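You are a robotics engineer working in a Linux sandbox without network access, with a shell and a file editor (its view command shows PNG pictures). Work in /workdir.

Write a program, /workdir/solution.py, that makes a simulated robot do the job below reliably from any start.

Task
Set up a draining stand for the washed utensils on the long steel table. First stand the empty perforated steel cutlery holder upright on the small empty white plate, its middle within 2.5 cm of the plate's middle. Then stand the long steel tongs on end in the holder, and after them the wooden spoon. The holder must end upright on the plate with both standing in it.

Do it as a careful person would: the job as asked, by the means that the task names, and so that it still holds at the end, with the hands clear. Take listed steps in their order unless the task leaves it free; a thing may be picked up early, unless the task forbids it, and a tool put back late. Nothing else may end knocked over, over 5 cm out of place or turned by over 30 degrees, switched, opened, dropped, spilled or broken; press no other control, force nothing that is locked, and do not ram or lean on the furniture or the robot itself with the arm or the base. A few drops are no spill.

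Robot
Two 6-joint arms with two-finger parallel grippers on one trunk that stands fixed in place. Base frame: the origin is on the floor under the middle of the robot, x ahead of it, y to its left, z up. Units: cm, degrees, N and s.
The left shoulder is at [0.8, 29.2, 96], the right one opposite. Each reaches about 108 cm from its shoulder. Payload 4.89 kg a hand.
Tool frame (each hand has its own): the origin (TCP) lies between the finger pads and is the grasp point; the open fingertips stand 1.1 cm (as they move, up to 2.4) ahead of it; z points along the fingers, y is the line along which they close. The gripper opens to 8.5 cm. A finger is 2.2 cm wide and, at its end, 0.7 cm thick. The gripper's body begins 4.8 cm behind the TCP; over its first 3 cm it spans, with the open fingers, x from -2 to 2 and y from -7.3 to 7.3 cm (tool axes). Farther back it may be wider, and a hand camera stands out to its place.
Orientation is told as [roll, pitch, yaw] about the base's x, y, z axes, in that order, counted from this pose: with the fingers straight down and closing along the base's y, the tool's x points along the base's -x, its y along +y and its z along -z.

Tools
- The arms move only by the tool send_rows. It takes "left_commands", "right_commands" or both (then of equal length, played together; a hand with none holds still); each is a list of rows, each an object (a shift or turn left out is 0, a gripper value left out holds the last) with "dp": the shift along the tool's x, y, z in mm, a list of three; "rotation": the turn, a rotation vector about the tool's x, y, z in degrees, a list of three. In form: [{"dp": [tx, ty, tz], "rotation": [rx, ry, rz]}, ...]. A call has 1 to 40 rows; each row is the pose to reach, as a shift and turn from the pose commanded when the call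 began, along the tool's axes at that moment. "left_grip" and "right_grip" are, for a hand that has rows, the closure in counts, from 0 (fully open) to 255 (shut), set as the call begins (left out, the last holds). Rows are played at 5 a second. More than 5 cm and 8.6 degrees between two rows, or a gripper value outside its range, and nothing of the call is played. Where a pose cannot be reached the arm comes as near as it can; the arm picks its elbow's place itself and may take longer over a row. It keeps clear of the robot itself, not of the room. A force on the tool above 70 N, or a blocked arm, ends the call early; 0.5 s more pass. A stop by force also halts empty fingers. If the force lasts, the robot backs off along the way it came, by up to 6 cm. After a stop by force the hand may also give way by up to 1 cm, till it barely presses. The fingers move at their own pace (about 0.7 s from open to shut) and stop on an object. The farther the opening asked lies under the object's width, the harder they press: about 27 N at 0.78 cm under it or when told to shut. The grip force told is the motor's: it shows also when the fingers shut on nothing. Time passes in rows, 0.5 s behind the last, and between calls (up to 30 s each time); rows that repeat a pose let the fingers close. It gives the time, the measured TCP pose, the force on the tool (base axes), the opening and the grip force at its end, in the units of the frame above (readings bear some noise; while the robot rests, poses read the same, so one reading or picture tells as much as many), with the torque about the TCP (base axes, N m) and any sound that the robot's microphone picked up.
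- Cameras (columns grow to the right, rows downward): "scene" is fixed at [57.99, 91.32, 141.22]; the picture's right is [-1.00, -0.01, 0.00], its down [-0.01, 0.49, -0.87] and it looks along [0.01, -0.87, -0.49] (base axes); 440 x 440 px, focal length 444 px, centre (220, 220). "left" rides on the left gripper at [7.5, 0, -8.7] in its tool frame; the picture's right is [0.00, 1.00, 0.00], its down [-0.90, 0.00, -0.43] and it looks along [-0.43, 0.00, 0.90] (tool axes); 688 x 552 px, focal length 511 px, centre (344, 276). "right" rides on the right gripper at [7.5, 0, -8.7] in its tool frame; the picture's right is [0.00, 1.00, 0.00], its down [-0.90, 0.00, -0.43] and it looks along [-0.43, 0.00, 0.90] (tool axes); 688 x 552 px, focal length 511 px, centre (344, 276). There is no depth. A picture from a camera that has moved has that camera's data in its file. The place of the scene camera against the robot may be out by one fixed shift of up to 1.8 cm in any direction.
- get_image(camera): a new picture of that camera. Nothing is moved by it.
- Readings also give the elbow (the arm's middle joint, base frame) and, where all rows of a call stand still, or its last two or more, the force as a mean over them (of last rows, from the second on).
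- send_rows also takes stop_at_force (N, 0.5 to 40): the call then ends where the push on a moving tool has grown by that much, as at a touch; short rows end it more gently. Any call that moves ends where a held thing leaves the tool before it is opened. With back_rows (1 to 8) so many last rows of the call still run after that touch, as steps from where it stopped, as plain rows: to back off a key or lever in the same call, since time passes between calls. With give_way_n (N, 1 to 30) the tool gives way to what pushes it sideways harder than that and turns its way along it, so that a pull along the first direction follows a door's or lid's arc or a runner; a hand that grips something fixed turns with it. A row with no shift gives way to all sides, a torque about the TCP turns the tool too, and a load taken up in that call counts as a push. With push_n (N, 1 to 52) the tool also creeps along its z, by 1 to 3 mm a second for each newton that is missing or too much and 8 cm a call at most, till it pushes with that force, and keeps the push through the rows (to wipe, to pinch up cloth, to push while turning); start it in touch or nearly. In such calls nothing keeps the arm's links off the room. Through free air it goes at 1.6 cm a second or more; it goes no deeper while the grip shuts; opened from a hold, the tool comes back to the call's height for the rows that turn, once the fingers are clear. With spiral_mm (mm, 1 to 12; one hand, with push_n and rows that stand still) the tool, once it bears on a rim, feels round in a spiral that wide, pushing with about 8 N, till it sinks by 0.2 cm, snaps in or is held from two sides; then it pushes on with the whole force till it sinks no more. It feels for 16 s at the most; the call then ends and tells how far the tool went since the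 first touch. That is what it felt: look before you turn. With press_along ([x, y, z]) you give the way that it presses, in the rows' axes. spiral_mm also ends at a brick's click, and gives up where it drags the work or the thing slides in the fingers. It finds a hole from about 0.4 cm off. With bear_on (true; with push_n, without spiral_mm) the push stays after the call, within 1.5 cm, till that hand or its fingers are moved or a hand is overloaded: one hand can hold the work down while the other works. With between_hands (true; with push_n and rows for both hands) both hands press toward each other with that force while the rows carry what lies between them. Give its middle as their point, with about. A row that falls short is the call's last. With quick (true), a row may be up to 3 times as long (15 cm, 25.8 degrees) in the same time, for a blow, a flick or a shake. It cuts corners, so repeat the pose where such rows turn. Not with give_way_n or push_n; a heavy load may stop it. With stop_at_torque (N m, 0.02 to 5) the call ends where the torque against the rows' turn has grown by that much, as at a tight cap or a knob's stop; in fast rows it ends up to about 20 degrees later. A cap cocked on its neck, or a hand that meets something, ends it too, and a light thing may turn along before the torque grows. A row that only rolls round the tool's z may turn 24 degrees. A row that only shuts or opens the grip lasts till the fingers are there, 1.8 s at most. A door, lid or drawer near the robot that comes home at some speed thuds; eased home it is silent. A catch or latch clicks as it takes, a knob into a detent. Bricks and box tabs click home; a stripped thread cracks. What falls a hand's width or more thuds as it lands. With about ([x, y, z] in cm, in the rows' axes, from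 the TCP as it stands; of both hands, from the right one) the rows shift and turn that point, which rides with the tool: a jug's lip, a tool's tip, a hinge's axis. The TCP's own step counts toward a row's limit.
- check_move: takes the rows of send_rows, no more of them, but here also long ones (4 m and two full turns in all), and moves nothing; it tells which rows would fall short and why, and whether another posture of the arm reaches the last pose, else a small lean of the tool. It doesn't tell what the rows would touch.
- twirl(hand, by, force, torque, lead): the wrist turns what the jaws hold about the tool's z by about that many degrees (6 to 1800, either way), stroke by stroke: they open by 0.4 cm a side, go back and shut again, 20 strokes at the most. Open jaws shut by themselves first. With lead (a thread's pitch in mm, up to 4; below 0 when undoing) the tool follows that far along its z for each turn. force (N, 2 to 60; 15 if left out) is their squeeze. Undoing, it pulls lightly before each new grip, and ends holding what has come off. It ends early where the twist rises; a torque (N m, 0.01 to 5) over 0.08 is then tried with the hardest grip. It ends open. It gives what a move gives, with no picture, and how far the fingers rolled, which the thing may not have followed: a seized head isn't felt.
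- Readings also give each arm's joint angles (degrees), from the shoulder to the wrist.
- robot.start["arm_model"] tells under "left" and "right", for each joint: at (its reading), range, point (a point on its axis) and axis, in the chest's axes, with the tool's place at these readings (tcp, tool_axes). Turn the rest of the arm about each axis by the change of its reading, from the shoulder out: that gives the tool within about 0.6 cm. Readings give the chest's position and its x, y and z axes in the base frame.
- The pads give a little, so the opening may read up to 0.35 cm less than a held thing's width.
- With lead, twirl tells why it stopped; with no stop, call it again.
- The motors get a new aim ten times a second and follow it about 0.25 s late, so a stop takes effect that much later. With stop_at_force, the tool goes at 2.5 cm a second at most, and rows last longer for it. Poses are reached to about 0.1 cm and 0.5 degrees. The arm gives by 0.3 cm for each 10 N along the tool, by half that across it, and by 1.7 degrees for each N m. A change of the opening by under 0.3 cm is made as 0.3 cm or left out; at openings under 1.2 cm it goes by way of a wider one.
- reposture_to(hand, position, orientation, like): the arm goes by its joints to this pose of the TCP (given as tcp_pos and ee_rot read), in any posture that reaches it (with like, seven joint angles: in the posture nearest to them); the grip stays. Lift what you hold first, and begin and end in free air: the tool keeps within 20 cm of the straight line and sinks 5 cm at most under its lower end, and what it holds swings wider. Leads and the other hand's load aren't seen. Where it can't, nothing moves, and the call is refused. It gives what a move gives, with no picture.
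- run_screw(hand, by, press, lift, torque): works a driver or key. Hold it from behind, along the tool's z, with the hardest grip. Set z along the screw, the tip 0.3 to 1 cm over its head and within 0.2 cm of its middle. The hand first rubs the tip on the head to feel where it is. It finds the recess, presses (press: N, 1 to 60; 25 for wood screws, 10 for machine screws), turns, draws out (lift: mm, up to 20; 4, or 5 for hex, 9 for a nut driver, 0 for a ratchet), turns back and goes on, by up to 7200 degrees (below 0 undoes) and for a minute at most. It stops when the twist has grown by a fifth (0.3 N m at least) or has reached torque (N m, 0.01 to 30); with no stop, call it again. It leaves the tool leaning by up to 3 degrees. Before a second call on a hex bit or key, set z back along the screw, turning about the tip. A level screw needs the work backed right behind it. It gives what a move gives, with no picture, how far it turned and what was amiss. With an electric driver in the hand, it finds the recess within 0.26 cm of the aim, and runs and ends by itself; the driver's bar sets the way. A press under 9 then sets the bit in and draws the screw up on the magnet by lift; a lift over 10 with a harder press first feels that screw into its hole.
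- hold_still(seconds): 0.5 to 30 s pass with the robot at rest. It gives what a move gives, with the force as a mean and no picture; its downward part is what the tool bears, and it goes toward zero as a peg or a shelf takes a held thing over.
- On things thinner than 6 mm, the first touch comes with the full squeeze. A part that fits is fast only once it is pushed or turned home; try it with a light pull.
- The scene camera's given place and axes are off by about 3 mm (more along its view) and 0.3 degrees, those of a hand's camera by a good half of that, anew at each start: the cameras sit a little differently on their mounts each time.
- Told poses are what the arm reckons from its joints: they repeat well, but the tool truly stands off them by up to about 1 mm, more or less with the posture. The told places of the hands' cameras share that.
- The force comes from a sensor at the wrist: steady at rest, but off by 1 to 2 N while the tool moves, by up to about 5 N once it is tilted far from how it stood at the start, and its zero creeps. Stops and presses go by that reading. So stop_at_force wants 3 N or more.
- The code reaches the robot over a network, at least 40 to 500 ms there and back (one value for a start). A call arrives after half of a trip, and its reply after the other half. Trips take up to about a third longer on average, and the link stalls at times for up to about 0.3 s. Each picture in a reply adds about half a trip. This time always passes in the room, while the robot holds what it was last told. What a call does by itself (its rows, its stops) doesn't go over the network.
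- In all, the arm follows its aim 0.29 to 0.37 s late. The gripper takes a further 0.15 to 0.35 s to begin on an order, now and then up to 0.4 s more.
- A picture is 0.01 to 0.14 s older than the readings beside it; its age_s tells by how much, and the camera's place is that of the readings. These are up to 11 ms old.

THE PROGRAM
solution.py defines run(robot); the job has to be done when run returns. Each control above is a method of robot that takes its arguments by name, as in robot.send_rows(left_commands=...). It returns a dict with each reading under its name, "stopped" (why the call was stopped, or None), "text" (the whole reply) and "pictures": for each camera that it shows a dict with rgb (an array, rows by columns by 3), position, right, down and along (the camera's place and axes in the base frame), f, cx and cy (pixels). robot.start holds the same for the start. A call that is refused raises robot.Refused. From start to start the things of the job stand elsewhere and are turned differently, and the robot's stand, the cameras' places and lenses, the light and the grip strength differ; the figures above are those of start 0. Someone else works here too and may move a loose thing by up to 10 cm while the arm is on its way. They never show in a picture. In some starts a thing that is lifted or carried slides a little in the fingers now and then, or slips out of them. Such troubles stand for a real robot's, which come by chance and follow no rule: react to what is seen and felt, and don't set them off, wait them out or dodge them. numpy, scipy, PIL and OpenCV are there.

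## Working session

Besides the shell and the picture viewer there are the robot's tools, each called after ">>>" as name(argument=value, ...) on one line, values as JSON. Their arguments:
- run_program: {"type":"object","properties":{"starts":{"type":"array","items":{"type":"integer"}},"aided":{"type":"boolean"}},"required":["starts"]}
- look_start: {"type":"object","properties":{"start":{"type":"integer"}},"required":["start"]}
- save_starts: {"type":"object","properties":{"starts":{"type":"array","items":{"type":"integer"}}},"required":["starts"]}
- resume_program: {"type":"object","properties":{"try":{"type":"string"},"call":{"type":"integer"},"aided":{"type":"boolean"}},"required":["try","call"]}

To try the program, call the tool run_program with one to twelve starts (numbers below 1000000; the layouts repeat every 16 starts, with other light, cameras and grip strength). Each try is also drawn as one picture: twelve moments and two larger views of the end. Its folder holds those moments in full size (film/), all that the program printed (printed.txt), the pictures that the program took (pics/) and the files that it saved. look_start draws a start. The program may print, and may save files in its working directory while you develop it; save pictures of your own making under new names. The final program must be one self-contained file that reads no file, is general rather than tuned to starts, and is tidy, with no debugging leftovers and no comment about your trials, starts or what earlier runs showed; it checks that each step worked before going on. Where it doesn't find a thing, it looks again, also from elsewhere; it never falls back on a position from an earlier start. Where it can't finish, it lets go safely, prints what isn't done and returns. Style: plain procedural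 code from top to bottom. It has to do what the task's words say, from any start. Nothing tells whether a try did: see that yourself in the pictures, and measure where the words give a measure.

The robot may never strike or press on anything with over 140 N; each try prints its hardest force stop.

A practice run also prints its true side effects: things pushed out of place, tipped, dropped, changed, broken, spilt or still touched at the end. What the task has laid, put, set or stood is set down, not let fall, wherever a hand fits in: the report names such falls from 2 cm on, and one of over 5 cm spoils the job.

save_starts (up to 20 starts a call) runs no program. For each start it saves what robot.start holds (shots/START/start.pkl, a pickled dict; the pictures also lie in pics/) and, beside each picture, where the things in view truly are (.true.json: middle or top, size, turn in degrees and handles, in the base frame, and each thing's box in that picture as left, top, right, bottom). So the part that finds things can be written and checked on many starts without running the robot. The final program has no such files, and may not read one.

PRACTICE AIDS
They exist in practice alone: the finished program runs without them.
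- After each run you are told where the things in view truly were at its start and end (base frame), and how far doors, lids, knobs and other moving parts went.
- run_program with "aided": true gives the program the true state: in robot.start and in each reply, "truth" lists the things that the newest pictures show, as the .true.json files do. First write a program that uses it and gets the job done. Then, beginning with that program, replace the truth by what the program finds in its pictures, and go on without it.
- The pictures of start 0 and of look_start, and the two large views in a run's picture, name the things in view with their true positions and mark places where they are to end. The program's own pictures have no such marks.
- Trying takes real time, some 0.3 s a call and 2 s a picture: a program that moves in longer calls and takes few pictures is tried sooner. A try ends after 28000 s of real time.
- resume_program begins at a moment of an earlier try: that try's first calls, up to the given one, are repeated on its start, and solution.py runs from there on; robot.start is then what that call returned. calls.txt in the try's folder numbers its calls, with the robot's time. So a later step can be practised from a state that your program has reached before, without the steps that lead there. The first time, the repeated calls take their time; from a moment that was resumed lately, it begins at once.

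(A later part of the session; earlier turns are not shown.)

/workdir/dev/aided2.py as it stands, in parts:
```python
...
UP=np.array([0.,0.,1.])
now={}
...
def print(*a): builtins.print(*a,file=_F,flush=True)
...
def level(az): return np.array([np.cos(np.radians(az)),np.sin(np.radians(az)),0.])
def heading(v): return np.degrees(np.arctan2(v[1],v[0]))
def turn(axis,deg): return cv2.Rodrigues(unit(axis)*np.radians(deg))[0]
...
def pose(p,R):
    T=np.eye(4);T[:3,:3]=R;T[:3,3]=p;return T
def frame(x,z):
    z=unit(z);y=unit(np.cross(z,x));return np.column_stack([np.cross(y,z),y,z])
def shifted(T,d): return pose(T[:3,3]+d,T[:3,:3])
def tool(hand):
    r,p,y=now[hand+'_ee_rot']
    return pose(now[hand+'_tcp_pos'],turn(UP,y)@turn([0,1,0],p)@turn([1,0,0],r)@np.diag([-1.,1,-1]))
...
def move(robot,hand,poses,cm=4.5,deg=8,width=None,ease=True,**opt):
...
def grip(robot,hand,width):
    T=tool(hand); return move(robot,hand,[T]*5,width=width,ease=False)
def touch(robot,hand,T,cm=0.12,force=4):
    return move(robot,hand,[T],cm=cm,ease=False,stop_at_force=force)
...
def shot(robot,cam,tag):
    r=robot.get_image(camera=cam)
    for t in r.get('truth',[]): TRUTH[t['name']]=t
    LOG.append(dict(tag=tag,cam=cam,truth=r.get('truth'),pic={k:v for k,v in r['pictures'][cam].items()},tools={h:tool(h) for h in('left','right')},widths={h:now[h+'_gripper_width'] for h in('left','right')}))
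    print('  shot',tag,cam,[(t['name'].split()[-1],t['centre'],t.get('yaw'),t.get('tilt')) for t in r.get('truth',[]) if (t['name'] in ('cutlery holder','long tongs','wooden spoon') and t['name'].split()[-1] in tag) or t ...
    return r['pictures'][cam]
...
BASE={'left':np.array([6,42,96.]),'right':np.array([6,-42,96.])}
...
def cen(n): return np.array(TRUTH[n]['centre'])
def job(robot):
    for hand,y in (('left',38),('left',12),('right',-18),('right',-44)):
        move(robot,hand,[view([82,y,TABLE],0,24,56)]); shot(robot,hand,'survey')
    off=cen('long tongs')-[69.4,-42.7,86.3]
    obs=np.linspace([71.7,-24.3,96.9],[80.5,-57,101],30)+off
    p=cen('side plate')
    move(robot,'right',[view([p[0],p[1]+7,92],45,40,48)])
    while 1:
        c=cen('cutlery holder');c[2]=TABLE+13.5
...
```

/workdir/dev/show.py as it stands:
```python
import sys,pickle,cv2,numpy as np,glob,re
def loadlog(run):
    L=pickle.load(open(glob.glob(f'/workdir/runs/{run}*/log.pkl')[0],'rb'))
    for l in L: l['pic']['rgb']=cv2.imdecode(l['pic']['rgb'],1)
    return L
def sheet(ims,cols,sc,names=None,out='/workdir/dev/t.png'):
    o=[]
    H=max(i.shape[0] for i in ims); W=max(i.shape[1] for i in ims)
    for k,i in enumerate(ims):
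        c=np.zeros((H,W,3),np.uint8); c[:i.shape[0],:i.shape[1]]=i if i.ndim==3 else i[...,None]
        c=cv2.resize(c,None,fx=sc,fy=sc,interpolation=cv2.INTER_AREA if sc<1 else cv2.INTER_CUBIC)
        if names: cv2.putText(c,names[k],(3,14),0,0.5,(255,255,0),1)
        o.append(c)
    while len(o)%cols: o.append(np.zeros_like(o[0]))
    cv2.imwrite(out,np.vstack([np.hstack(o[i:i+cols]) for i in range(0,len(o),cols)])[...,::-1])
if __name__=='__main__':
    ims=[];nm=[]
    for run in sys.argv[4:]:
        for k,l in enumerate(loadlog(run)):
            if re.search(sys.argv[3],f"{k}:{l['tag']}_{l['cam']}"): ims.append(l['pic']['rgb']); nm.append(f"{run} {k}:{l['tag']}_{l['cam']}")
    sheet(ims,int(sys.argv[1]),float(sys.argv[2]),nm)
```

>>> run_program(starts=[1,2,3,6], aided=true)

```text
start 1: the program ran to its end; ended at 75 s after 49 calls; force stops 0; side effects: long tongs on the floor; picture: runs/006_start1/film.png
truly, at the start (base frame, cm): cutlery holder middle [87.5, 19.7, 91.8], turned 87.0 degrees; side plate middle [81.6, -0.3, 85.9], turned 75.0 degrees; long tongs middle [74.4, -42.7, 86.3], turned -77.0 degrees; wooden spoon middle [76.0, 30.8, 85.8], turned -90.0 degrees
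truly, at the end (base frame, cm): cutlery holder middle [81.7, -0.2, 92.5], turned 73.0 degrees; side plate middle [81.6, -0.3, 85.9], turned 75.0 degrees; long tongs middle [62.6, -43.2, 1.3], turned -135.0 degrees; griddle turner middle [82.2, -44.5, 99.4], turned -74.0 degrees; serving spoon middle [88.4, -40.7, 100.0], turned 119.0 degrees; serving spoon middle [90.8, -43.4, 99.7], turned 92.0 degrees; table fork middle [81.7, -66.5, 97.0], turned 103.0 degrees; table spoon middle [82.5, -63.0, 93.7], turned -82.0 degrees; serving spoon middle [90.0, -37.2, 99.3], turned 136.0 degrees; marker pen middle [73.6, -66.8, 85.9], turned -156.0 degrees; table spoon middle [91.5, -56.4, 98.3], turned -96.0 degrees; table fork middle [84.2, -66.7, 96.4], turned 101.0 degrees; serving spoon middle [87.8, -56.6, 101.5], turned -77.0 degrees; tall steel pot middle [94.1, -39.9, 95.0], turned -90.0 degrees; serving spoon middle [93.5, -45.7, 100.0], turned -65.0 degrees; teaspoon middle [93.5, -55.8, 89.2], turned -155.0 degrees
truly, parts that move: tongs arm turns from 0 (shut) to 14 (open) degrees: -0 at the start, -0 to -0 on the way, -0 at the end

start 2: the program ran to its end; ended at 158 s after 88 calls; force stops 0; side effects: none; picture: runs/006_start2/film.png
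truly, at the start (base frame, cm): cutlery holder middle [87.0, 11.0, 91.8], turned -90.0 degrees; side plate middle [80.5, -15.3, 85.9], turned -84.0 degrees; long tongs middle [74.4, -42.7, 86.3], turned -77.0 degrees; wooden spoon middle [81.6, 36.7, 85.8], turned -85.0 degrees
truly, at the end (base frame, cm): cutlery holder middle [80.7, -15.3, 92.5], turned -105.0 degrees; side plate middle [80.5, -15.3, 85.9], turned -84.0 degrees; long tongs middle [84.7, -15.6, 100.6], turned 22.0 degrees; wooden spoon middle [74.2, -14.1, 106.9], turned 157.0 degrees; serving spoon middle [88.3, -40.7, 100.0], turned 119.0 degrees; serving spoon middle [90.0, -37.3, 99.3], turned 136.0 degrees; serving spoon middle [90.8, -43.4, 99.7], turned 92.0 degrees; griddle turner middle [81.3, -45.9, 95.8], turned -74.0 degrees; serving spoon middle [93.7, -34.9, 100.4], turned 99.0 degrees; tongs arm middle [84.4, -10.9, 102.5], turned to -0.0 degrees (shut 0.0, open 14.0); serving spoon middle [93.5, -45.8, 100.0], turned -62.0 degrees; serving spoon middle [94.9, -37.6, 98.3], turned 75.0 degrees; serving spoon middle [97.2, -44.4, 99.6], turned -10.0 degrees; serving spoon middle [99.8, -37.8, 100.0], turned -26.0 degrees; serving spoon middle [100.0, -40.8, 100.0], turned -29.0 degrees; tall steel pot middle [94.1, -39.9, 95.0], turned -90.0 degrees
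truly, parts that move: tongs arm turns from 0 (shut) to 14 (open) degrees: -0 at the start, -0 to -0 on the way, -0 at the end

start 3: the program ran to its end; ended at 169 s after 92 calls; force stops 0; side effects: none; picture: runs/006_start3/film.png
truly, at the start (base frame, cm): cutlery holder middle [76.6, 12.7, 91.8], turned 75.0 degrees; side plate middle [74.0, -10.0, 85.9], turned -90.0 degrees; long tongs middle [64.4, -42.7, 86.3], turned -77.0 degrees; wooden spoon middle [64.0, 21.8, 85.8], turned 95.0 degrees
truly, at the end (base frame, cm): cutlery holder middle [74.1, -9.8, 92.5], turned 53.0 degrees; side plate middle [74.0, -10.0, 85.9], turned -90.0 degrees; long tongs middle [78.2, -9.8, 100.6], turned 27.0 degrees; wooden spoon middle [70.0, -12.0, 106.0], turned -146.0 degrees; serving spoon middle [78.4, -40.7, 100.0], turned 119.0 degrees; serving spoon middle [80.0, -37.2, 99.3], turned 136.0 degrees; serving spoon middle [83.7, -34.9, 100.4], turned 99.0 degrees; serving spoon middle [80.8, -43.4, 99.7], turned 92.0 degrees; griddle turner middle [71.3, -45.7, 95.8], turned -74.0 degrees; serving spoon middle [84.9, -37.5, 98.3], turned 75.0 degrees; tongs arm middle [77.8, -5.1, 102.5], turned to -0.0 degrees (shut 0.0, open 14.0); serving spoon middle [83.5, -45.8, 100.0], turned -62.0 degrees; serving spoon middle [87.2, -44.4, 99.6], turned -10.0 degrees; serving spoon middle [89.8, -37.8, 100.0], turned -26.0 degrees; serving spoon middle [90.0, -40.8, 100.0], turned -29.0 degrees; tall steel pot middle [84.1, -39.9, 95.0], turned -90.0 degrees
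truly, parts that move: tongs arm turns from 0 (shut) to 14 (open) degrees: -0 at the start, -0 to -0 on the way, -0 at the end

start 6: the program ran to its end; ended at 71 s after 47 calls; force stops 0; side effects: none; picture: runs/006_start6/film.png
truly, at the start (base frame, cm): cutlery holder middle [77.0, 6.0, 91.8], turned -90.0 degrees; side plate middle [67.1, -19.9, 85.9], turned -89.0 degrees; long tongs middle [64.4, -47.7, 86.3], turned -77.0 degrees; wooden spoon middle [66.0, 25.8, 85.8], turned -90.0 degrees; serving spoon middle [80.0, -42.3, 99.3], turned 136.0 degrees; serving spoon middle [78.3, -45.7, 100.0], turned 119.0 degrees; griddle turner middle [72.2, -49.5, 99.4], turned -75.0 degrees; serving spoon middle [83.7, -39.9, 100.4], turned 99.0 degrees; serving spoon middle [84.9, -42.6, 98.3], turned 75.0 degrees
truly, at the end (base frame, cm): cutlery holder middle [67.2, -19.9, 92.5], turned -108.0 degrees; side plate middle [67.1, -19.9, 85.9], turned -89.0 degrees; long tongs middle [65.0, -47.6, 86.3], turned -75.0 degrees; wooden spoon middle [66.0, 25.8, 85.8], turned -90.0 degrees; tongs arm middle [69.9, -48.8, 86.0], turned to -0.0 degrees (shut 0.0, open 14.0); griddle turner middle [72.2, -49.5, 99.4], turned -74.0 degrees; table spoon middle [72.5, -68.0, 93.7], turned -82.0 degrees; table fork middle [78.9, -63.9, 94.9], turned -105.0 degrees; serving spoon middle [78.3, -45.7, 100.0], turned 119.0 degrees; marker pen middle [63.6, -71.8, 85.9], turned -156.0 degrees; tall steel pot middle [84.1, -44.9, 95.0], turned -90.0 degrees; table fork middle [71.7, -71.5, 97.0], turned 103.0 degrees; serving spoon middle [80.8, -48.4, 99.7], turned 92.0 degrees; serving spoon middle [80.0, -42.3, 99.3], turned 136.0 degrees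; table fork middle [74.2, -71.7, 96.4], turned 101.0 degrees; serving spoon middle [77.8, -61.7, 101.5], turned -77.0 degrees
truly, parts that move: tongs arm turns from 0 (shut) to 14 (open) degrees: -0 at the start, -0 to -0 on the way, -0 at the end
```

```bash
cd /workdir; f(){ sed 's/ T \[[^]]*\]//; s/ q \[.*//; s/; the commanded pose.*//' | cut -c1-200; }; for s in 1 6; do echo == $s; grep -A30 '^roll' runs/006_start$s/out.txt | grep -v '^$'| f | tail -22; done; echo == 2;  grep -A70 'tongs_grip' runs/006_start2/out.txt | grep -v '^$'| f
```

```text
== 1
roll 8 clear 1.9768662314469876
t=57.6 right [72.36, -52.08, 102.82] err 0.15 0.1 F [-1.2, -0.7, 1.5] w 2.95 0.1
  shot tongs_pre right [('tongs', [74.4, -42.7, 86.3], -77.0, 0)]
t=59.7 right [73.64, -47.82, 91.57] err 0.07 0.5 F [-1.4, -0.2, 1.2] w 2.95 0.1
  shot tongs_pre right [('tongs', [74.4, -42.7, 86.3], -77.0, 0)]
t=62.3 right [73.87, -46.71, 88.88] err 0.07 0.2 F [-1.4, -0.5, 1.1] w 2.95 0.1
   STOP right stopped in row 18 (right hand): the force on the tool changed by as much as was asked
t=66.6 right [73.95, -46.52, 87.79] err 0.70 0.2 F [-1.5, -0.5, 2.0] w 2.95 0.1
table touch -0.12205584390541446
t=67.7 right [73.96, -46.54, 88.12] err 0.04 0.1 F [-1.5, -0.4, 0.8] w 2.95 0.0
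  shot tongs_pre right [('tongs', [74.4, -42.7, 86.3], -77.0, 0)]
t=70.3 right [73.95, -46.53, 88.12] err 0.01 0.1 F [-1.7, -0.4, 1.0] w 0.24 36.0
  shot tongs_grip right [('tongs', [74.3, -42.7, 86.4], -77.0, 8)]
t=72.3 right [73.96, -46.51, 91.09] err 0.04 0.1 F [-1.7, -0.5, -0.6] w 0.24 36.7
  shot tongs_lift right [('tongs', [74.3, -42.7, 89.4], -77.0, 8)]
   STOP right stopped in row 5 (right hand): the held thing left the tool
t=74.2 right [71.99, -46.52, 96.07] err 0.06 0.2 F [-1.4, -0.5, 0.8] w 0.0 33.7
  shot tongs_lost right [('tongs', [61.1, -41.8, 43.6], -119.0, 102)]
  shot tongs_lost left [('tongs', [59.0, -43.4, 8.2], -133.0, 96)]
  shot tongs_lost scene [('tongs', [62.4, -42.9, 2.7], -137.0, 24)]
GAVE UP
== 6
roll 8 clear 1.9768662314470018
t=56.4 right [62.39, -57.02, 102.87] err 0.14 0.4 F [1.3, 0.3, 0.7] w 3.0 0.0
  shot tongs_pre right [('tongs', [64.4, -47.7, 86.3], -77.0, 0)]
t=58.4 right [63.69, -52.76, 91.61] err 0.07 0.3 F [0.9, -0.5, 1.3] w 3.0 0.0
  shot tongs_pre right [('tongs', [64.4, -47.7, 86.3], -77.0, 0)]
t=60.9 right [63.9, -51.77, 88.79] err 0.07 0.4 F [1.3, -0.3, 1.1] w 3.0 0.1
   STOP right stopped in row 17 (right hand): the force on the tool changed by as much as was asked
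t=65.0 right [63.95, -51.56, 87.84] err 0.75 0.3 F [0.5, -0.2, 1.6] w 3.0 0.1
table touch -0.0720558439054173
t=66.0 right [63.94, -51.56, 88.12] err 0.02 0.0 F [0.7, -0.2, 1.3] w 3.0 0.0
  shot tongs_pre right [('tongs', [64.4, -47.7, 86.3], -77.0, 0)]
t=68.5 right [63.93, -51.55, 88.14] err 0.02 0.0 F [0.1, -0.7, 0.9] w 0.25 30.7
  shot tongs_grip right [('tongs', [64.3, -47.7, 86.4], -77.0, 7)]
   STOP right stopped in row 5 (right hand): the held thing left the tool
t=70.4 right [63.95, -51.55, 91.11] err 0.04 0.1 F [1.4, -0.2, 0.5] w 0.0 27.6
  shot tongs_lost right [('tongs', [64.9, -47.7, 86.3], -75.0, 0)]
  shot tongs_lost left [('tongs', [65.0, -47.6, 86.3], -75.0, 0)]
  shot tongs_lost scene [('tongs', [65.0, -47.6, 86.3], -75.0, 0)]
GAVE UP
== 2
  shot tongs_grip right [('tongs', [74.2, -42.7, 86.4], -77.0, 7)]
t=72.7 right [73.94, -46.52, 91.09] err 0.05 0.0 F [-0.5, -1.0, -0.9] w 0.24 34.1
  shot tongs_lift right [('tongs', [74.2, -42.7, 89.3], -77.0, 7)]
t=74.9 right [71.97, -46.52, 96.18] err 0.07 0.0 F [0.2, -0.5, 0.2] w 0.24 34.4
t=77.3 right [71.93, -46.49, 111.92] err 0.09 0.0 F [0.3, -0.3, -0.4] w 0.24 34.8
  shot tongs_empty left [('tongs', [72.2, -42.7, 110.1], -77.0, 7)]
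t=84.4 right [78.94, -18.63, 122.01] err 0.13 0.3 F [1.8, -1.5, -1.0] w 0.24 34.3
  shot tongs_hover left [('tongs', [80.5, -17.2, 118.4], -174.0, 91)]
  shot tongs_hover right [('tongs', [80.5, -17.2, 118.4], -174.0, 91)]
t=92.8 right [83.57, -17.06, 106.79] err 0.07 0.2 F [1.4, -1.4, -0.7] w 0.24 34.7
   STOP right stopped in row 13 (right hand): the force on the tool changed by as much as was asked
t=96.0 right [83.6, -17.02, 105.77] err 1.93 0.3 F [1.7, -1.8, 1.1] w 0.24 34.5
  shot tongs_down left [('tongs', [84.3, -16.0, 101.8], 20.0, 77)]
t=98.6 right [83.6, -17.03, 105.77] err 0.01 0.0 F [1.7, -1.4, 0.8] w 2.48 0.1
t=101.2 right [77.25, -19.28, 110.08] err 0.01 0.1 F [1.7, -1.7, -0.2] w 2.48 0.1
  shot tongs_stood left [('tongs', [84.7, -15.7, 100.6], 20.0, 62)]
t=105.3 right [65.35, -37.28, 124.66] err 0.15 0.3 F [-0.4, -0.6, 0.1] w 8.52 0.1
  shot tongs_stood2 left [('holder', [80.7, -15.3, 92.5], -105.0, 0), ('tongs', [84.7, -15.7, 100.6], 20.0, 62)]
  shot tongs_stood2 right [('holder', [80.7, -15.3, 92.5], -105.0, 0), ('tongs', [84.7, -15.7, 100.6], 20.0, 62)]
t=107.2 right [65.81, -36.39, 123.16] err 0.12 0.2 F [-0.2, -0.8, 0.9] w 8.52 0.1
t=111.2 left [79.71, 36.75, 119.2] err 0.07 0.3 F [-0.1, -0.5, 0.1] w 8.52 0.1
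  shot spoon_top left [('spoon', [81.6, 36.7, 85.8], -85.0, 0)]
t=115.8 left [82.19, 29.06, 102.59] err 0.13 0.4 F [1.4, 0.3, 0.1] w 4.0 0.1
  shot spoon_pre left [('spoon', [81.6, 36.7, 85.8], -85.0, 0)]
t=117.7 left [81.9, 33.28, 91.48] err 0.11 0.3 F [0.4, 0.2, 0.1] w 4.0 0.0
  shot spoon_pre left [('spoon', [81.6, 36.7, 85.8], -85.0, 0)]
t=120.5 left [81.87, 34.29, 88.49] err 0.11 0.3 F [1.2, 0.3, -0.2] w 4.0 0.1
   STOP left stopped in row 18 (left hand): the force on the tool changed by as much as was asked
t=124.7 left [81.76, 34.4, 87.49] err 0.69 0.3 F [0.8, -0.5, 0.9] w 4.0 0.1
table touch -0.14148444754441414
t=125.7 left [81.74, 34.42, 87.7] err 0.05 0.1 F [1.0, -0.4, -0.1] w 4.0 0.0
  shot spoon_pre left [('spoon', [81.6, 36.7, 85.8], -85.0, 0)]
t=128.5 left [81.74, 34.42, 87.7] err 0.00 0.0 F [0.8, -0.1, 0.1] w 1.6 40.1
t=130.5 left [81.75, 34.45, 90.7] err 0.03 0.0 F [0.9, 0.4, -1.6] w 1.6 39.9
  shot spoon_lift left [('spoon', [81.6, 36.7, 88.9], -85.0, 0)]
t=133.8 left [81.87, 34.45, 112.03] err 0.12 0.0 F [1.0, 0.1, -1.2] w 1.6 39.8
  shot spoon_empty right [('spoon', [81.7, 36.7, 110.1], -85.0, 0)]
t=140.2 left [77.21, -14.97, 122.21] err 0.22 0.3 F [-1.2, -0.9, -1.9] w 1.6 39.7
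  shot spoon_hover right [('spoon', [78.7, -16.1, 119.9], -17.0, 90)]
  shot spoon_hover left [('spoon', [78.7, -16.1, 119.9], -19.0, 90)]
   STOP left stopped in row 14 (left hand): the force on the tool changed by as much as was asked
t=147.1 left [76.19, -15.24, 109.94] err 3.78 5.2 F [-2.0, -1.8, -0.7] w 1.6 40.1
   STOP left stopped in row 4 (left hand): the force on the tool changed by as much as was asked
t=148.5 left [76.17, -15.24, 109.93] err 6.55 4.9 F [-1.9, -2.6, -0.1] w 1.6 40.1
  shot spoon_down right [('spoon', [77.8, -16.4, 107.7], -154.0, 91)]
t=151.5 left [76.17, -15.23, 109.94] err 0.01 0.0 F [-0.7, -1.5, -1.3] w 4.08 0.0
t=153.9 left [70.04, -10.76, 112.43] err 0.05 0.0 F [-1.0, -2.4, -1.3] w 4.08 0.1
  shot spoon_stood right [('spoon', [74.2, -14.1, 106.9], 157.0, 105)]
t=157.6 left [65.24, 6.59, 124.64] err 0.17 0.3 F [-0.7, -0.7, -0.3] w 8.52 0.1
  shot spoon_stood2 right [('holder', [80.7, -15.3, 92.5], -105.0, 0), ('spoon', [74.2, -14.1, 106.9], 157.0, 105)]
  shot spoon_stood2 left [('holder', [80.7, -15.3, 92.5], -105.0, 0), ('spoon', [74.2, -14.1, 106.9], 157.0, 105)]
```

```bash
cd /workdir/dev; python3 - <<'E'
from show import *
for r in ('006_start2','006_start3','006_start1'):
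    print(r,[(k,l['tag'],t['centre']) for k,l in enumerate(loadlog(r)) for t in l['truth'] if t['name']=='griddle turner' and 'tongs' in l['tag']])
E
tail -12 ../runs/006_start1/calls.txt | tr '\n' ';'; python3 show.py 4 0.62 'tongs_(lift|empty|hover|stood2_r)|spoon_(down|stood2_l)' 006_start2 006_start3
```

```text
006_start2 [(11, 'tongs_top', [82.2, -44.5, 99.4]), (12, 'tongs_top', [82.2, -44.5, 99.4]), (13, 'tongs_top', [82.2, -44.5, 99.4]), (14, 'tongs_pre', [82.2, -44.5, 99.4]), (15, 'tongs_pre', [82.2, -44.5, 99.4]), (16, 'tongs_pre', [82.2, -44.5, 99.4]), (17, 'tongs_grip', [82.2, -44.5, 99.4]), (18, 'tongs_lift', [82.2, -44.5, 99.4]), (19, 'tongs_empty', [82.1, -44.7, 98.0]), (23, 'tongs_stood', [81.3, -45.9, 95.8]), (24, 'tongs_stood2', [81.3, -45.9, 95.8]), (25, 'tongs_stood2', [81.3, -45.9, 95.8])]
006_start3 [(13, 'tongs_top', [72.3, -44.5, 99.4]), (14, 'tongs_top', [72.3, -44.5, 99.4]), (15, 'tongs_top', [72.3, -44.5, 99.4]), (16, 'tongs_pre', [72.3, -44.5, 99.4]), (17, 'tongs_pre', [72.3, -44.5, 99.4]), (18, 'tongs_pre', [72.3, -44.5, 99.4]), (19, 'tongs_grip', [72.3, -44.5, 99.4]), (20, 'tongs_lift', [72.2, -44.5, 99.4]), (21, 'tongs_empty', [72.1, -45.6, 96.6]), (26, 'tongs_stood2', [71.3, -45.7, 95.8]), (27, 'tongs_stood2', [71.3, -45.7, 95.8])]
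006_start1 [(11, 'tongs_top', [82.3, -44.5, 99.4]), (12, 'tongs_top', [82.3, -44.5, 99.4]), (13, 'tongs_top', [82.3, -44.5, 99.4]), (14, 'tongs_pre', [82.3, -44.5, 99.4]), (15, 'tongs_pre', [82.3, -44.5, 99.4]), (16, 'tongs_pre', [82.3, -44.5, 99.4]), (17, 'tongs_grip', [82.3, -44.5, 99.4]), (18, 'tongs_lift', [82.2, -44.5, 99.4]), (19, 'tongs_lost', [82.2, -44.5, 99.4]), (20, 'tongs_lost', [82.2, -44.5, 99.4]), (21, 'tongs_lost', [82.2, -44.5, 99.4])]
38 62.3 s send_rows;39 66.6 s send_rows;40 67.7 s send_rows;41 67.8 s get_image;42 70.3 s send_rows;43 70.4 s get_image;44 72.3 s send_rows;45 72.5 s get_image;46 74.2 s send_rows;47 74.3 s get_image;48 74.5 s get_image;49 74.8 s get_image;
```

View /workdir/dev/t.png

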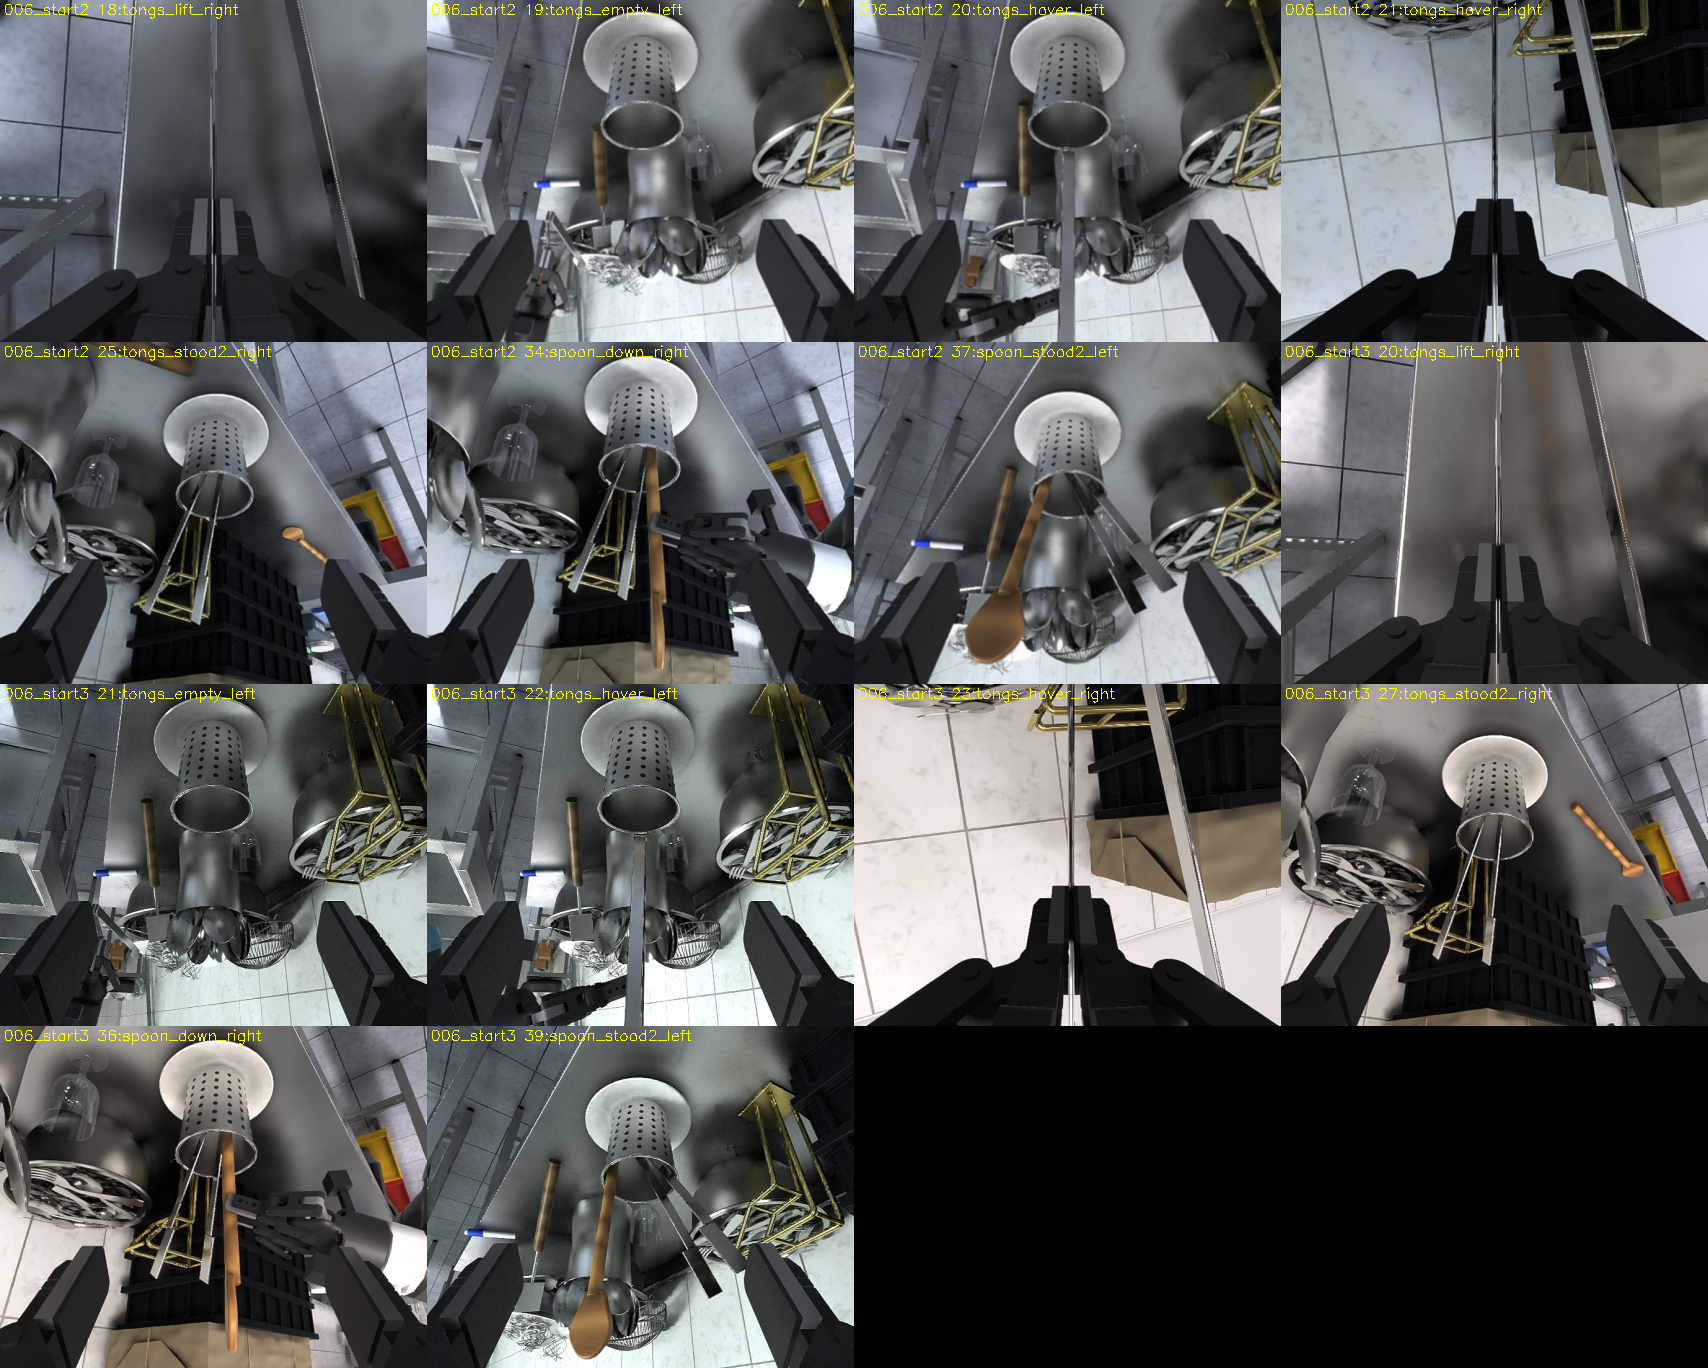

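```bash
cd /workdir; python3 - <<'E'
s=open('dev/aided2.py').read()
a=s.index('def job(')
s=s[:a]+'''def tt(r):
    print(r.get('time'),[(t['name'],t['centre'],t.get('yaw'),t.get('tilt')) for t in r.get('truth',[]) if 'tongs' in t['name']])
def job(robot):
    now.update(robot.hold_still(seconds=0.5)); tt(now)
    G=tool('right')
    for k in range(1,9):
        st=move(robot,'right',[shifted(G,UP*k)],cm=1,ease=False); tt(now)
        if st: break
    for k in range(4): tt(robot.get_image(camera='scene'))
'''
open('solution.py','w').write(s)
E
```

```text
(no output)
```

>>> resume_program(try="006_start1", call=45, aided=true)

```text
start 1: the program ran to its end; ended at 77 s after 7 calls; force stops 0; side effects: none; picture: runs/007_start1/film.png
truly, at the start (base frame, cm): cutlery holder middle [87.5, 19.7, 91.8], turned 87.0 degrees; side plate middle [81.6, -0.3, 85.9], turned 75.0 degrees; long tongs middle [74.4, -42.7, 86.3], turned -77.0 degrees; wooden spoon middle [76.0, 30.8, 85.8], turned -90.0 degrees
truly, at the end (base frame, cm): cutlery holder middle [81.7, -0.2, 92.5], turned 73.0 degrees; side plate middle [81.6, -0.3, 85.9], turned 75.0 degrees; long tongs middle [75.5, -42.5, 86.3], turned -76.0 degrees; wooden spoon middle [76.0, 30.8, 85.8], turned -90.0 degrees; tongs arm middle [80.3, -43.7, 86.2], turned to 0.0 degrees (shut 0.0, open 14.0); griddle turner middle [82.2, -44.5, 99.4], turned -74.0 degrees; serving spoon middle [88.4, -40.7, 100.0], turned 119.0 degrees; table spoon middle [82.5, -63.0, 93.7], turned -82.0 degrees; serving spoon middle [90.8, -43.4, 99.7], turned 92.0 degrees; table fork middle [81.7, -66.5, 97.0], turned 103.0 degrees; teaspoon middle [93.5, -55.8, 89.2], turned -155.0 degrees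; serving spoon middle [90.0, -37.2, 99.3], turned 136.0 degrees; tall steel pot middle [94.1, -39.9, 95.0], turned -90.0 degrees; marker pen middle [73.6, -66.8, 85.9], turned -156.0 degrees; table spoon middle [91.5, -56.4, 98.3], turned -96.0 degrees; table fork middle [84.2, -66.7, 96.4], turned 101.0 degrees
truly, parts that move: tongs arm turns from 0 (shut) to 14 (open) degrees: -0 at the start, -0 to -0 on the way, 0 at the end
```

```bash
cd /workdir; d=$(ls -d runs/* | tail -1); echo $d; sed 's/ T \[[^]]*\]//; s/ q \[.*//; s/; the commanded pose.*//' $d/out.txt
```

```text
runs/007_start1
73.7 [('long tongs', [74.3, -42.7, 89.3], -77.0, 8), ('tongs arm', [79.1, -44.1, 89.7], None, None)]
t=74.8 right [73.96, -46.55, 92.07] err 0.05 0.0 F [-1.2, -0.6, -0.2] w 0.24 37.1
74.8 [('long tongs', [74.3, -42.7, 90.3], -77.0, 8), ('tongs arm', [79.1, -44.0, 90.7], None, None)]
   STOP right stopped in row 2 (right hand): the held thing left the tool
t=76.0 right [73.96, -46.43, 93.08] err 0.07 0.1 F [-1.4, -0.6, 0.5] w 0.0 33.7
76.0 [('long tongs', [75.0, -42.7, 86.6], -75.0, 25), ('tongs arm', [79.6, -43.9, 88.3], None, None)]
None [('long tongs', [75.8, -42.5, 86.4], -73.0, 11), ('tongs arm', [80.6, -43.6, 87.0], None, None)]
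None [('long tongs', [76.0, -42.5, 86.5], -72.0, 17), ('tongs arm', [80.9, -43.4, 87.5], None, None)]
None [('long tongs', [75.8, -42.4, 86.4], -74.0, 10), ('tongs arm', [80.7, -43.5, 87.0], None, None)]
None [('long tongs', [75.6, -42.5, 86.4], -75.0, 8), ('tongs arm', [80.4, -43.6, 86.7], None, None)]
```

```bash
cd /workdir; grep -n "" runs/006_start2/calls.txt | sed -n 46,54p | tr '\n' ';'; python3 - <<'E'
s=open('dev/aided2.py').read()
a=s.index('def job(')
s=s[:a]+'''def tt(r):
    print(r.get('time'),[(t['name'],t['centre'],t.get('yaw'),t.get('tilt')) for t in r.get('truth',[]) if 'tongs' in t['name'] or 'cutlery h' in t['name']])
def job(robot):
    now.update(robot.hold_still(seconds=0.5)); shot(robot,'left','tongs_hover')
    c=np.array([80.7,-15.3,99.2]); az=heading(c-BASE['right']); d=level(az)
    O=np.linalg.inv(tool('right'))@pose(c+UP*3.5,frame(d,UP))
    at=lambda foot,l: pose(foot,turn(np.cross(UP,d),l)@frame(d,UP))@np.linalg.inv(O)
    OFF=2.2
    lean=np.degrees(np.arctan((3.7-OFF)/13.3)); floor=c-UP*13.3
    move(robot,'right',[at(floor+UP*6+d*1,0),at(floor+UP*1.2+d*OFF,lean)],cm=1,deg=3,ease=False,stop_at_force=4)
    touch(robot,'right',at(floor-UP*1.5+d*OFF,lean),cm=0.08,force=3); tt(now)
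    print('foot',(tool('right')@O)[:3,3]-c)
    shot(robot,'left','tongs_down')
    grip(robot,'right',1.4); tt(now)
    T=tool('right')
    move(robot,'right',[shifted(T,-T[:3,2]*8)],cm=1); tt(now)
    for k in range(4): tt(robot.hold_still(seconds=10))
    shot(robot,'left','tongs_stood')
'''
open('solution.py','w').write(s)
E
```

```text
46:46 74.9 s send_rows;47:47 77.3 s send_rows;48:48 77.5 s get_image;49:49 84.4 s send_rows;50:50 84.7 s get_image;51:51 85.0 s get_image;52:52 92.8 s send_rows;53:53 96.0 s send_rows;54:54 96.2 s get_image;
```

>>> resume_program(try="006_start2", call=51, aided=true)

```text
start 2: the program ran to its end; ended at 147 s after 12 calls; force stops 0; side effects: none; picture: runs/008_start2/film.png
truly, at the start (base frame, cm): cutlery holder middle [87.0, 11.0, 91.8], turned -90.0 degrees; side plate middle [80.5, -15.3, 85.9], turned -84.0 degrees; long tongs middle [74.4, -42.7, 86.3], turned -77.0 degrees; wooden spoon middle [81.6, 36.7, 85.8], turned -85.0 degrees
truly, at the end (base frame, cm): cutlery holder middle [80.7, -15.3, 92.5], turned -105.0 degrees; side plate middle [80.5, -15.3, 85.9], turned -84.0 degrees; long tongs middle [84.6, -15.9, 101.9], turned 21.0 degrees; wooden spoon middle [81.6, 36.7, 85.8], turned -85.0 degrees; tongs arm middle [83.7, -11.5, 104.3], turned to -0.0 degrees (shut 0.0, open 14.0); serving spoon middle [93.7, -34.9, 100.4], turned 99.0 degrees; serving spoon middle [90.0, -37.3, 99.3], turned 136.0 degrees; serving spoon middle [88.3, -40.7, 100.0], turned 119.0 degrees; serving spoon middle [94.9, -37.6, 98.3], turned 75.0 degrees; stemmed glass middle [96.5, -25.5, 91.8], turned -90.0 degrees; serving spoon middle [90.8, -43.4, 99.7], turned 92.0 degrees; griddle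 turner middle [81.3, -45.9, 95.8], turned -74.0 degrees; serving spoon middle [99.8, -37.8, 100.0], turned -26.0 degrees; tall steel pot middle [94.1, -39.9, 95.0], turned -90.0 degrees; table fork middle [106.0, -15.3, 100.4], turned -68.0 degrees; table spoon middle [107.0, -10.6, 100.0], turned -110.0 degrees
truly, parts that move: tongs arm turns from 0 (shut) to 14 (open) degrees: -0 at the start, -0 to -0 on the way, -0 at the end
```

```bash
cd /workdir; d=$(ls -d runs/* | tail -1); echo $d; sed 's/ T \[[^]]*\]//; s/ q \[.*//; s/; the commanded pose.*//' $d/out.txt
```

```text
runs/008_start2
  shot tongs_hover left [('tongs', [80.5, -17.2, 118.4], -173.0, 91)]
t=94.1 right [83.17, -17.19, 106.56] err 0.09 0.3 F [1.7, -1.9, -0.9] w 0.24 34.4
   STOP right stopped in row 14 (right hand): the force on the tool changed by as much as was asked
t=97.7 right [83.11, -17.23, 105.75] err 1.89 0.4 F [2.1, -1.2, 1.0] w 0.24 35.3
97.7 [('cutlery holder', [80.7, -15.3, 92.5], -105.0, 0), ('long tongs', [84.3, -16.0, 101.9], 20.0, 85), ('tongs arm', [83.4, -11.6, 104.3], None, None)]
foot [  2.19568159   0.75903144 -12.89837468]
  shot tongs_down left [('tongs', [84.3, -16.0, 101.9], 20.0, 85)]
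t=100.2 right [83.11, -17.22, 105.75] err 0.01 0.5 F [1.8, -2.0, 0.2] w 1.4 0.1
100.2 [('cutlery holder', [80.7, -15.3, 92.5], -105.0, 0), ('long tongs', [84.6, -15.9, 101.9], 21.0, 83), ('tongs arm', [83.7, -11.5, 104.3], None, None)]
t=103.7 right [76.3, -19.6, 109.13] err 0.10 0.0 F [2.2, -1.7, 0.1] w 1.4 0.0
103.7 [('cutlery holder', [80.7, -15.3, 92.5], -105.0, 0), ('long tongs', [84.6, -15.9, 101.9], 21.0, 83), ('tongs arm', [83.7, -11.5, 104.3], None, None)]
114.4 [('cutlery holder', [80.7, -15.3, 92.5], -105.0, 0), ('long tongs', [84.6, -15.9, 101.9], 21.0, 83), ('tongs arm', [83.7, -11.5, 104.3], None, None)]
125.1 [('cutlery holder', [80.7, -15.3, 92.5], -105.0, 0), ('long tongs', [84.6, -15.9, 101.9], 21.0, 83), ('tongs arm', [83.7, -11.5, 104.3], None, None)]
135.8 [('cutlery holder', [80.7, -15.3, 92.5], -105.0, 0), ('long tongs', [84.6, -15.9, 101.9], 21.0, 83), ('tongs arm', [83.7, -11.5, 104.3], None, None)]
146.5 [('cutlery holder', [80.7, -15.3, 92.5], -105.0, 0), ('long tongs', [84.6, -15.9, 101.9], 21.0, 83), ('tongs arm', [83.7, -11.5, 104.3], None, None)]
  shot tongs_stood left [('tongs', [84.6, -15.9, 101.9], 21.0, 83)]
```

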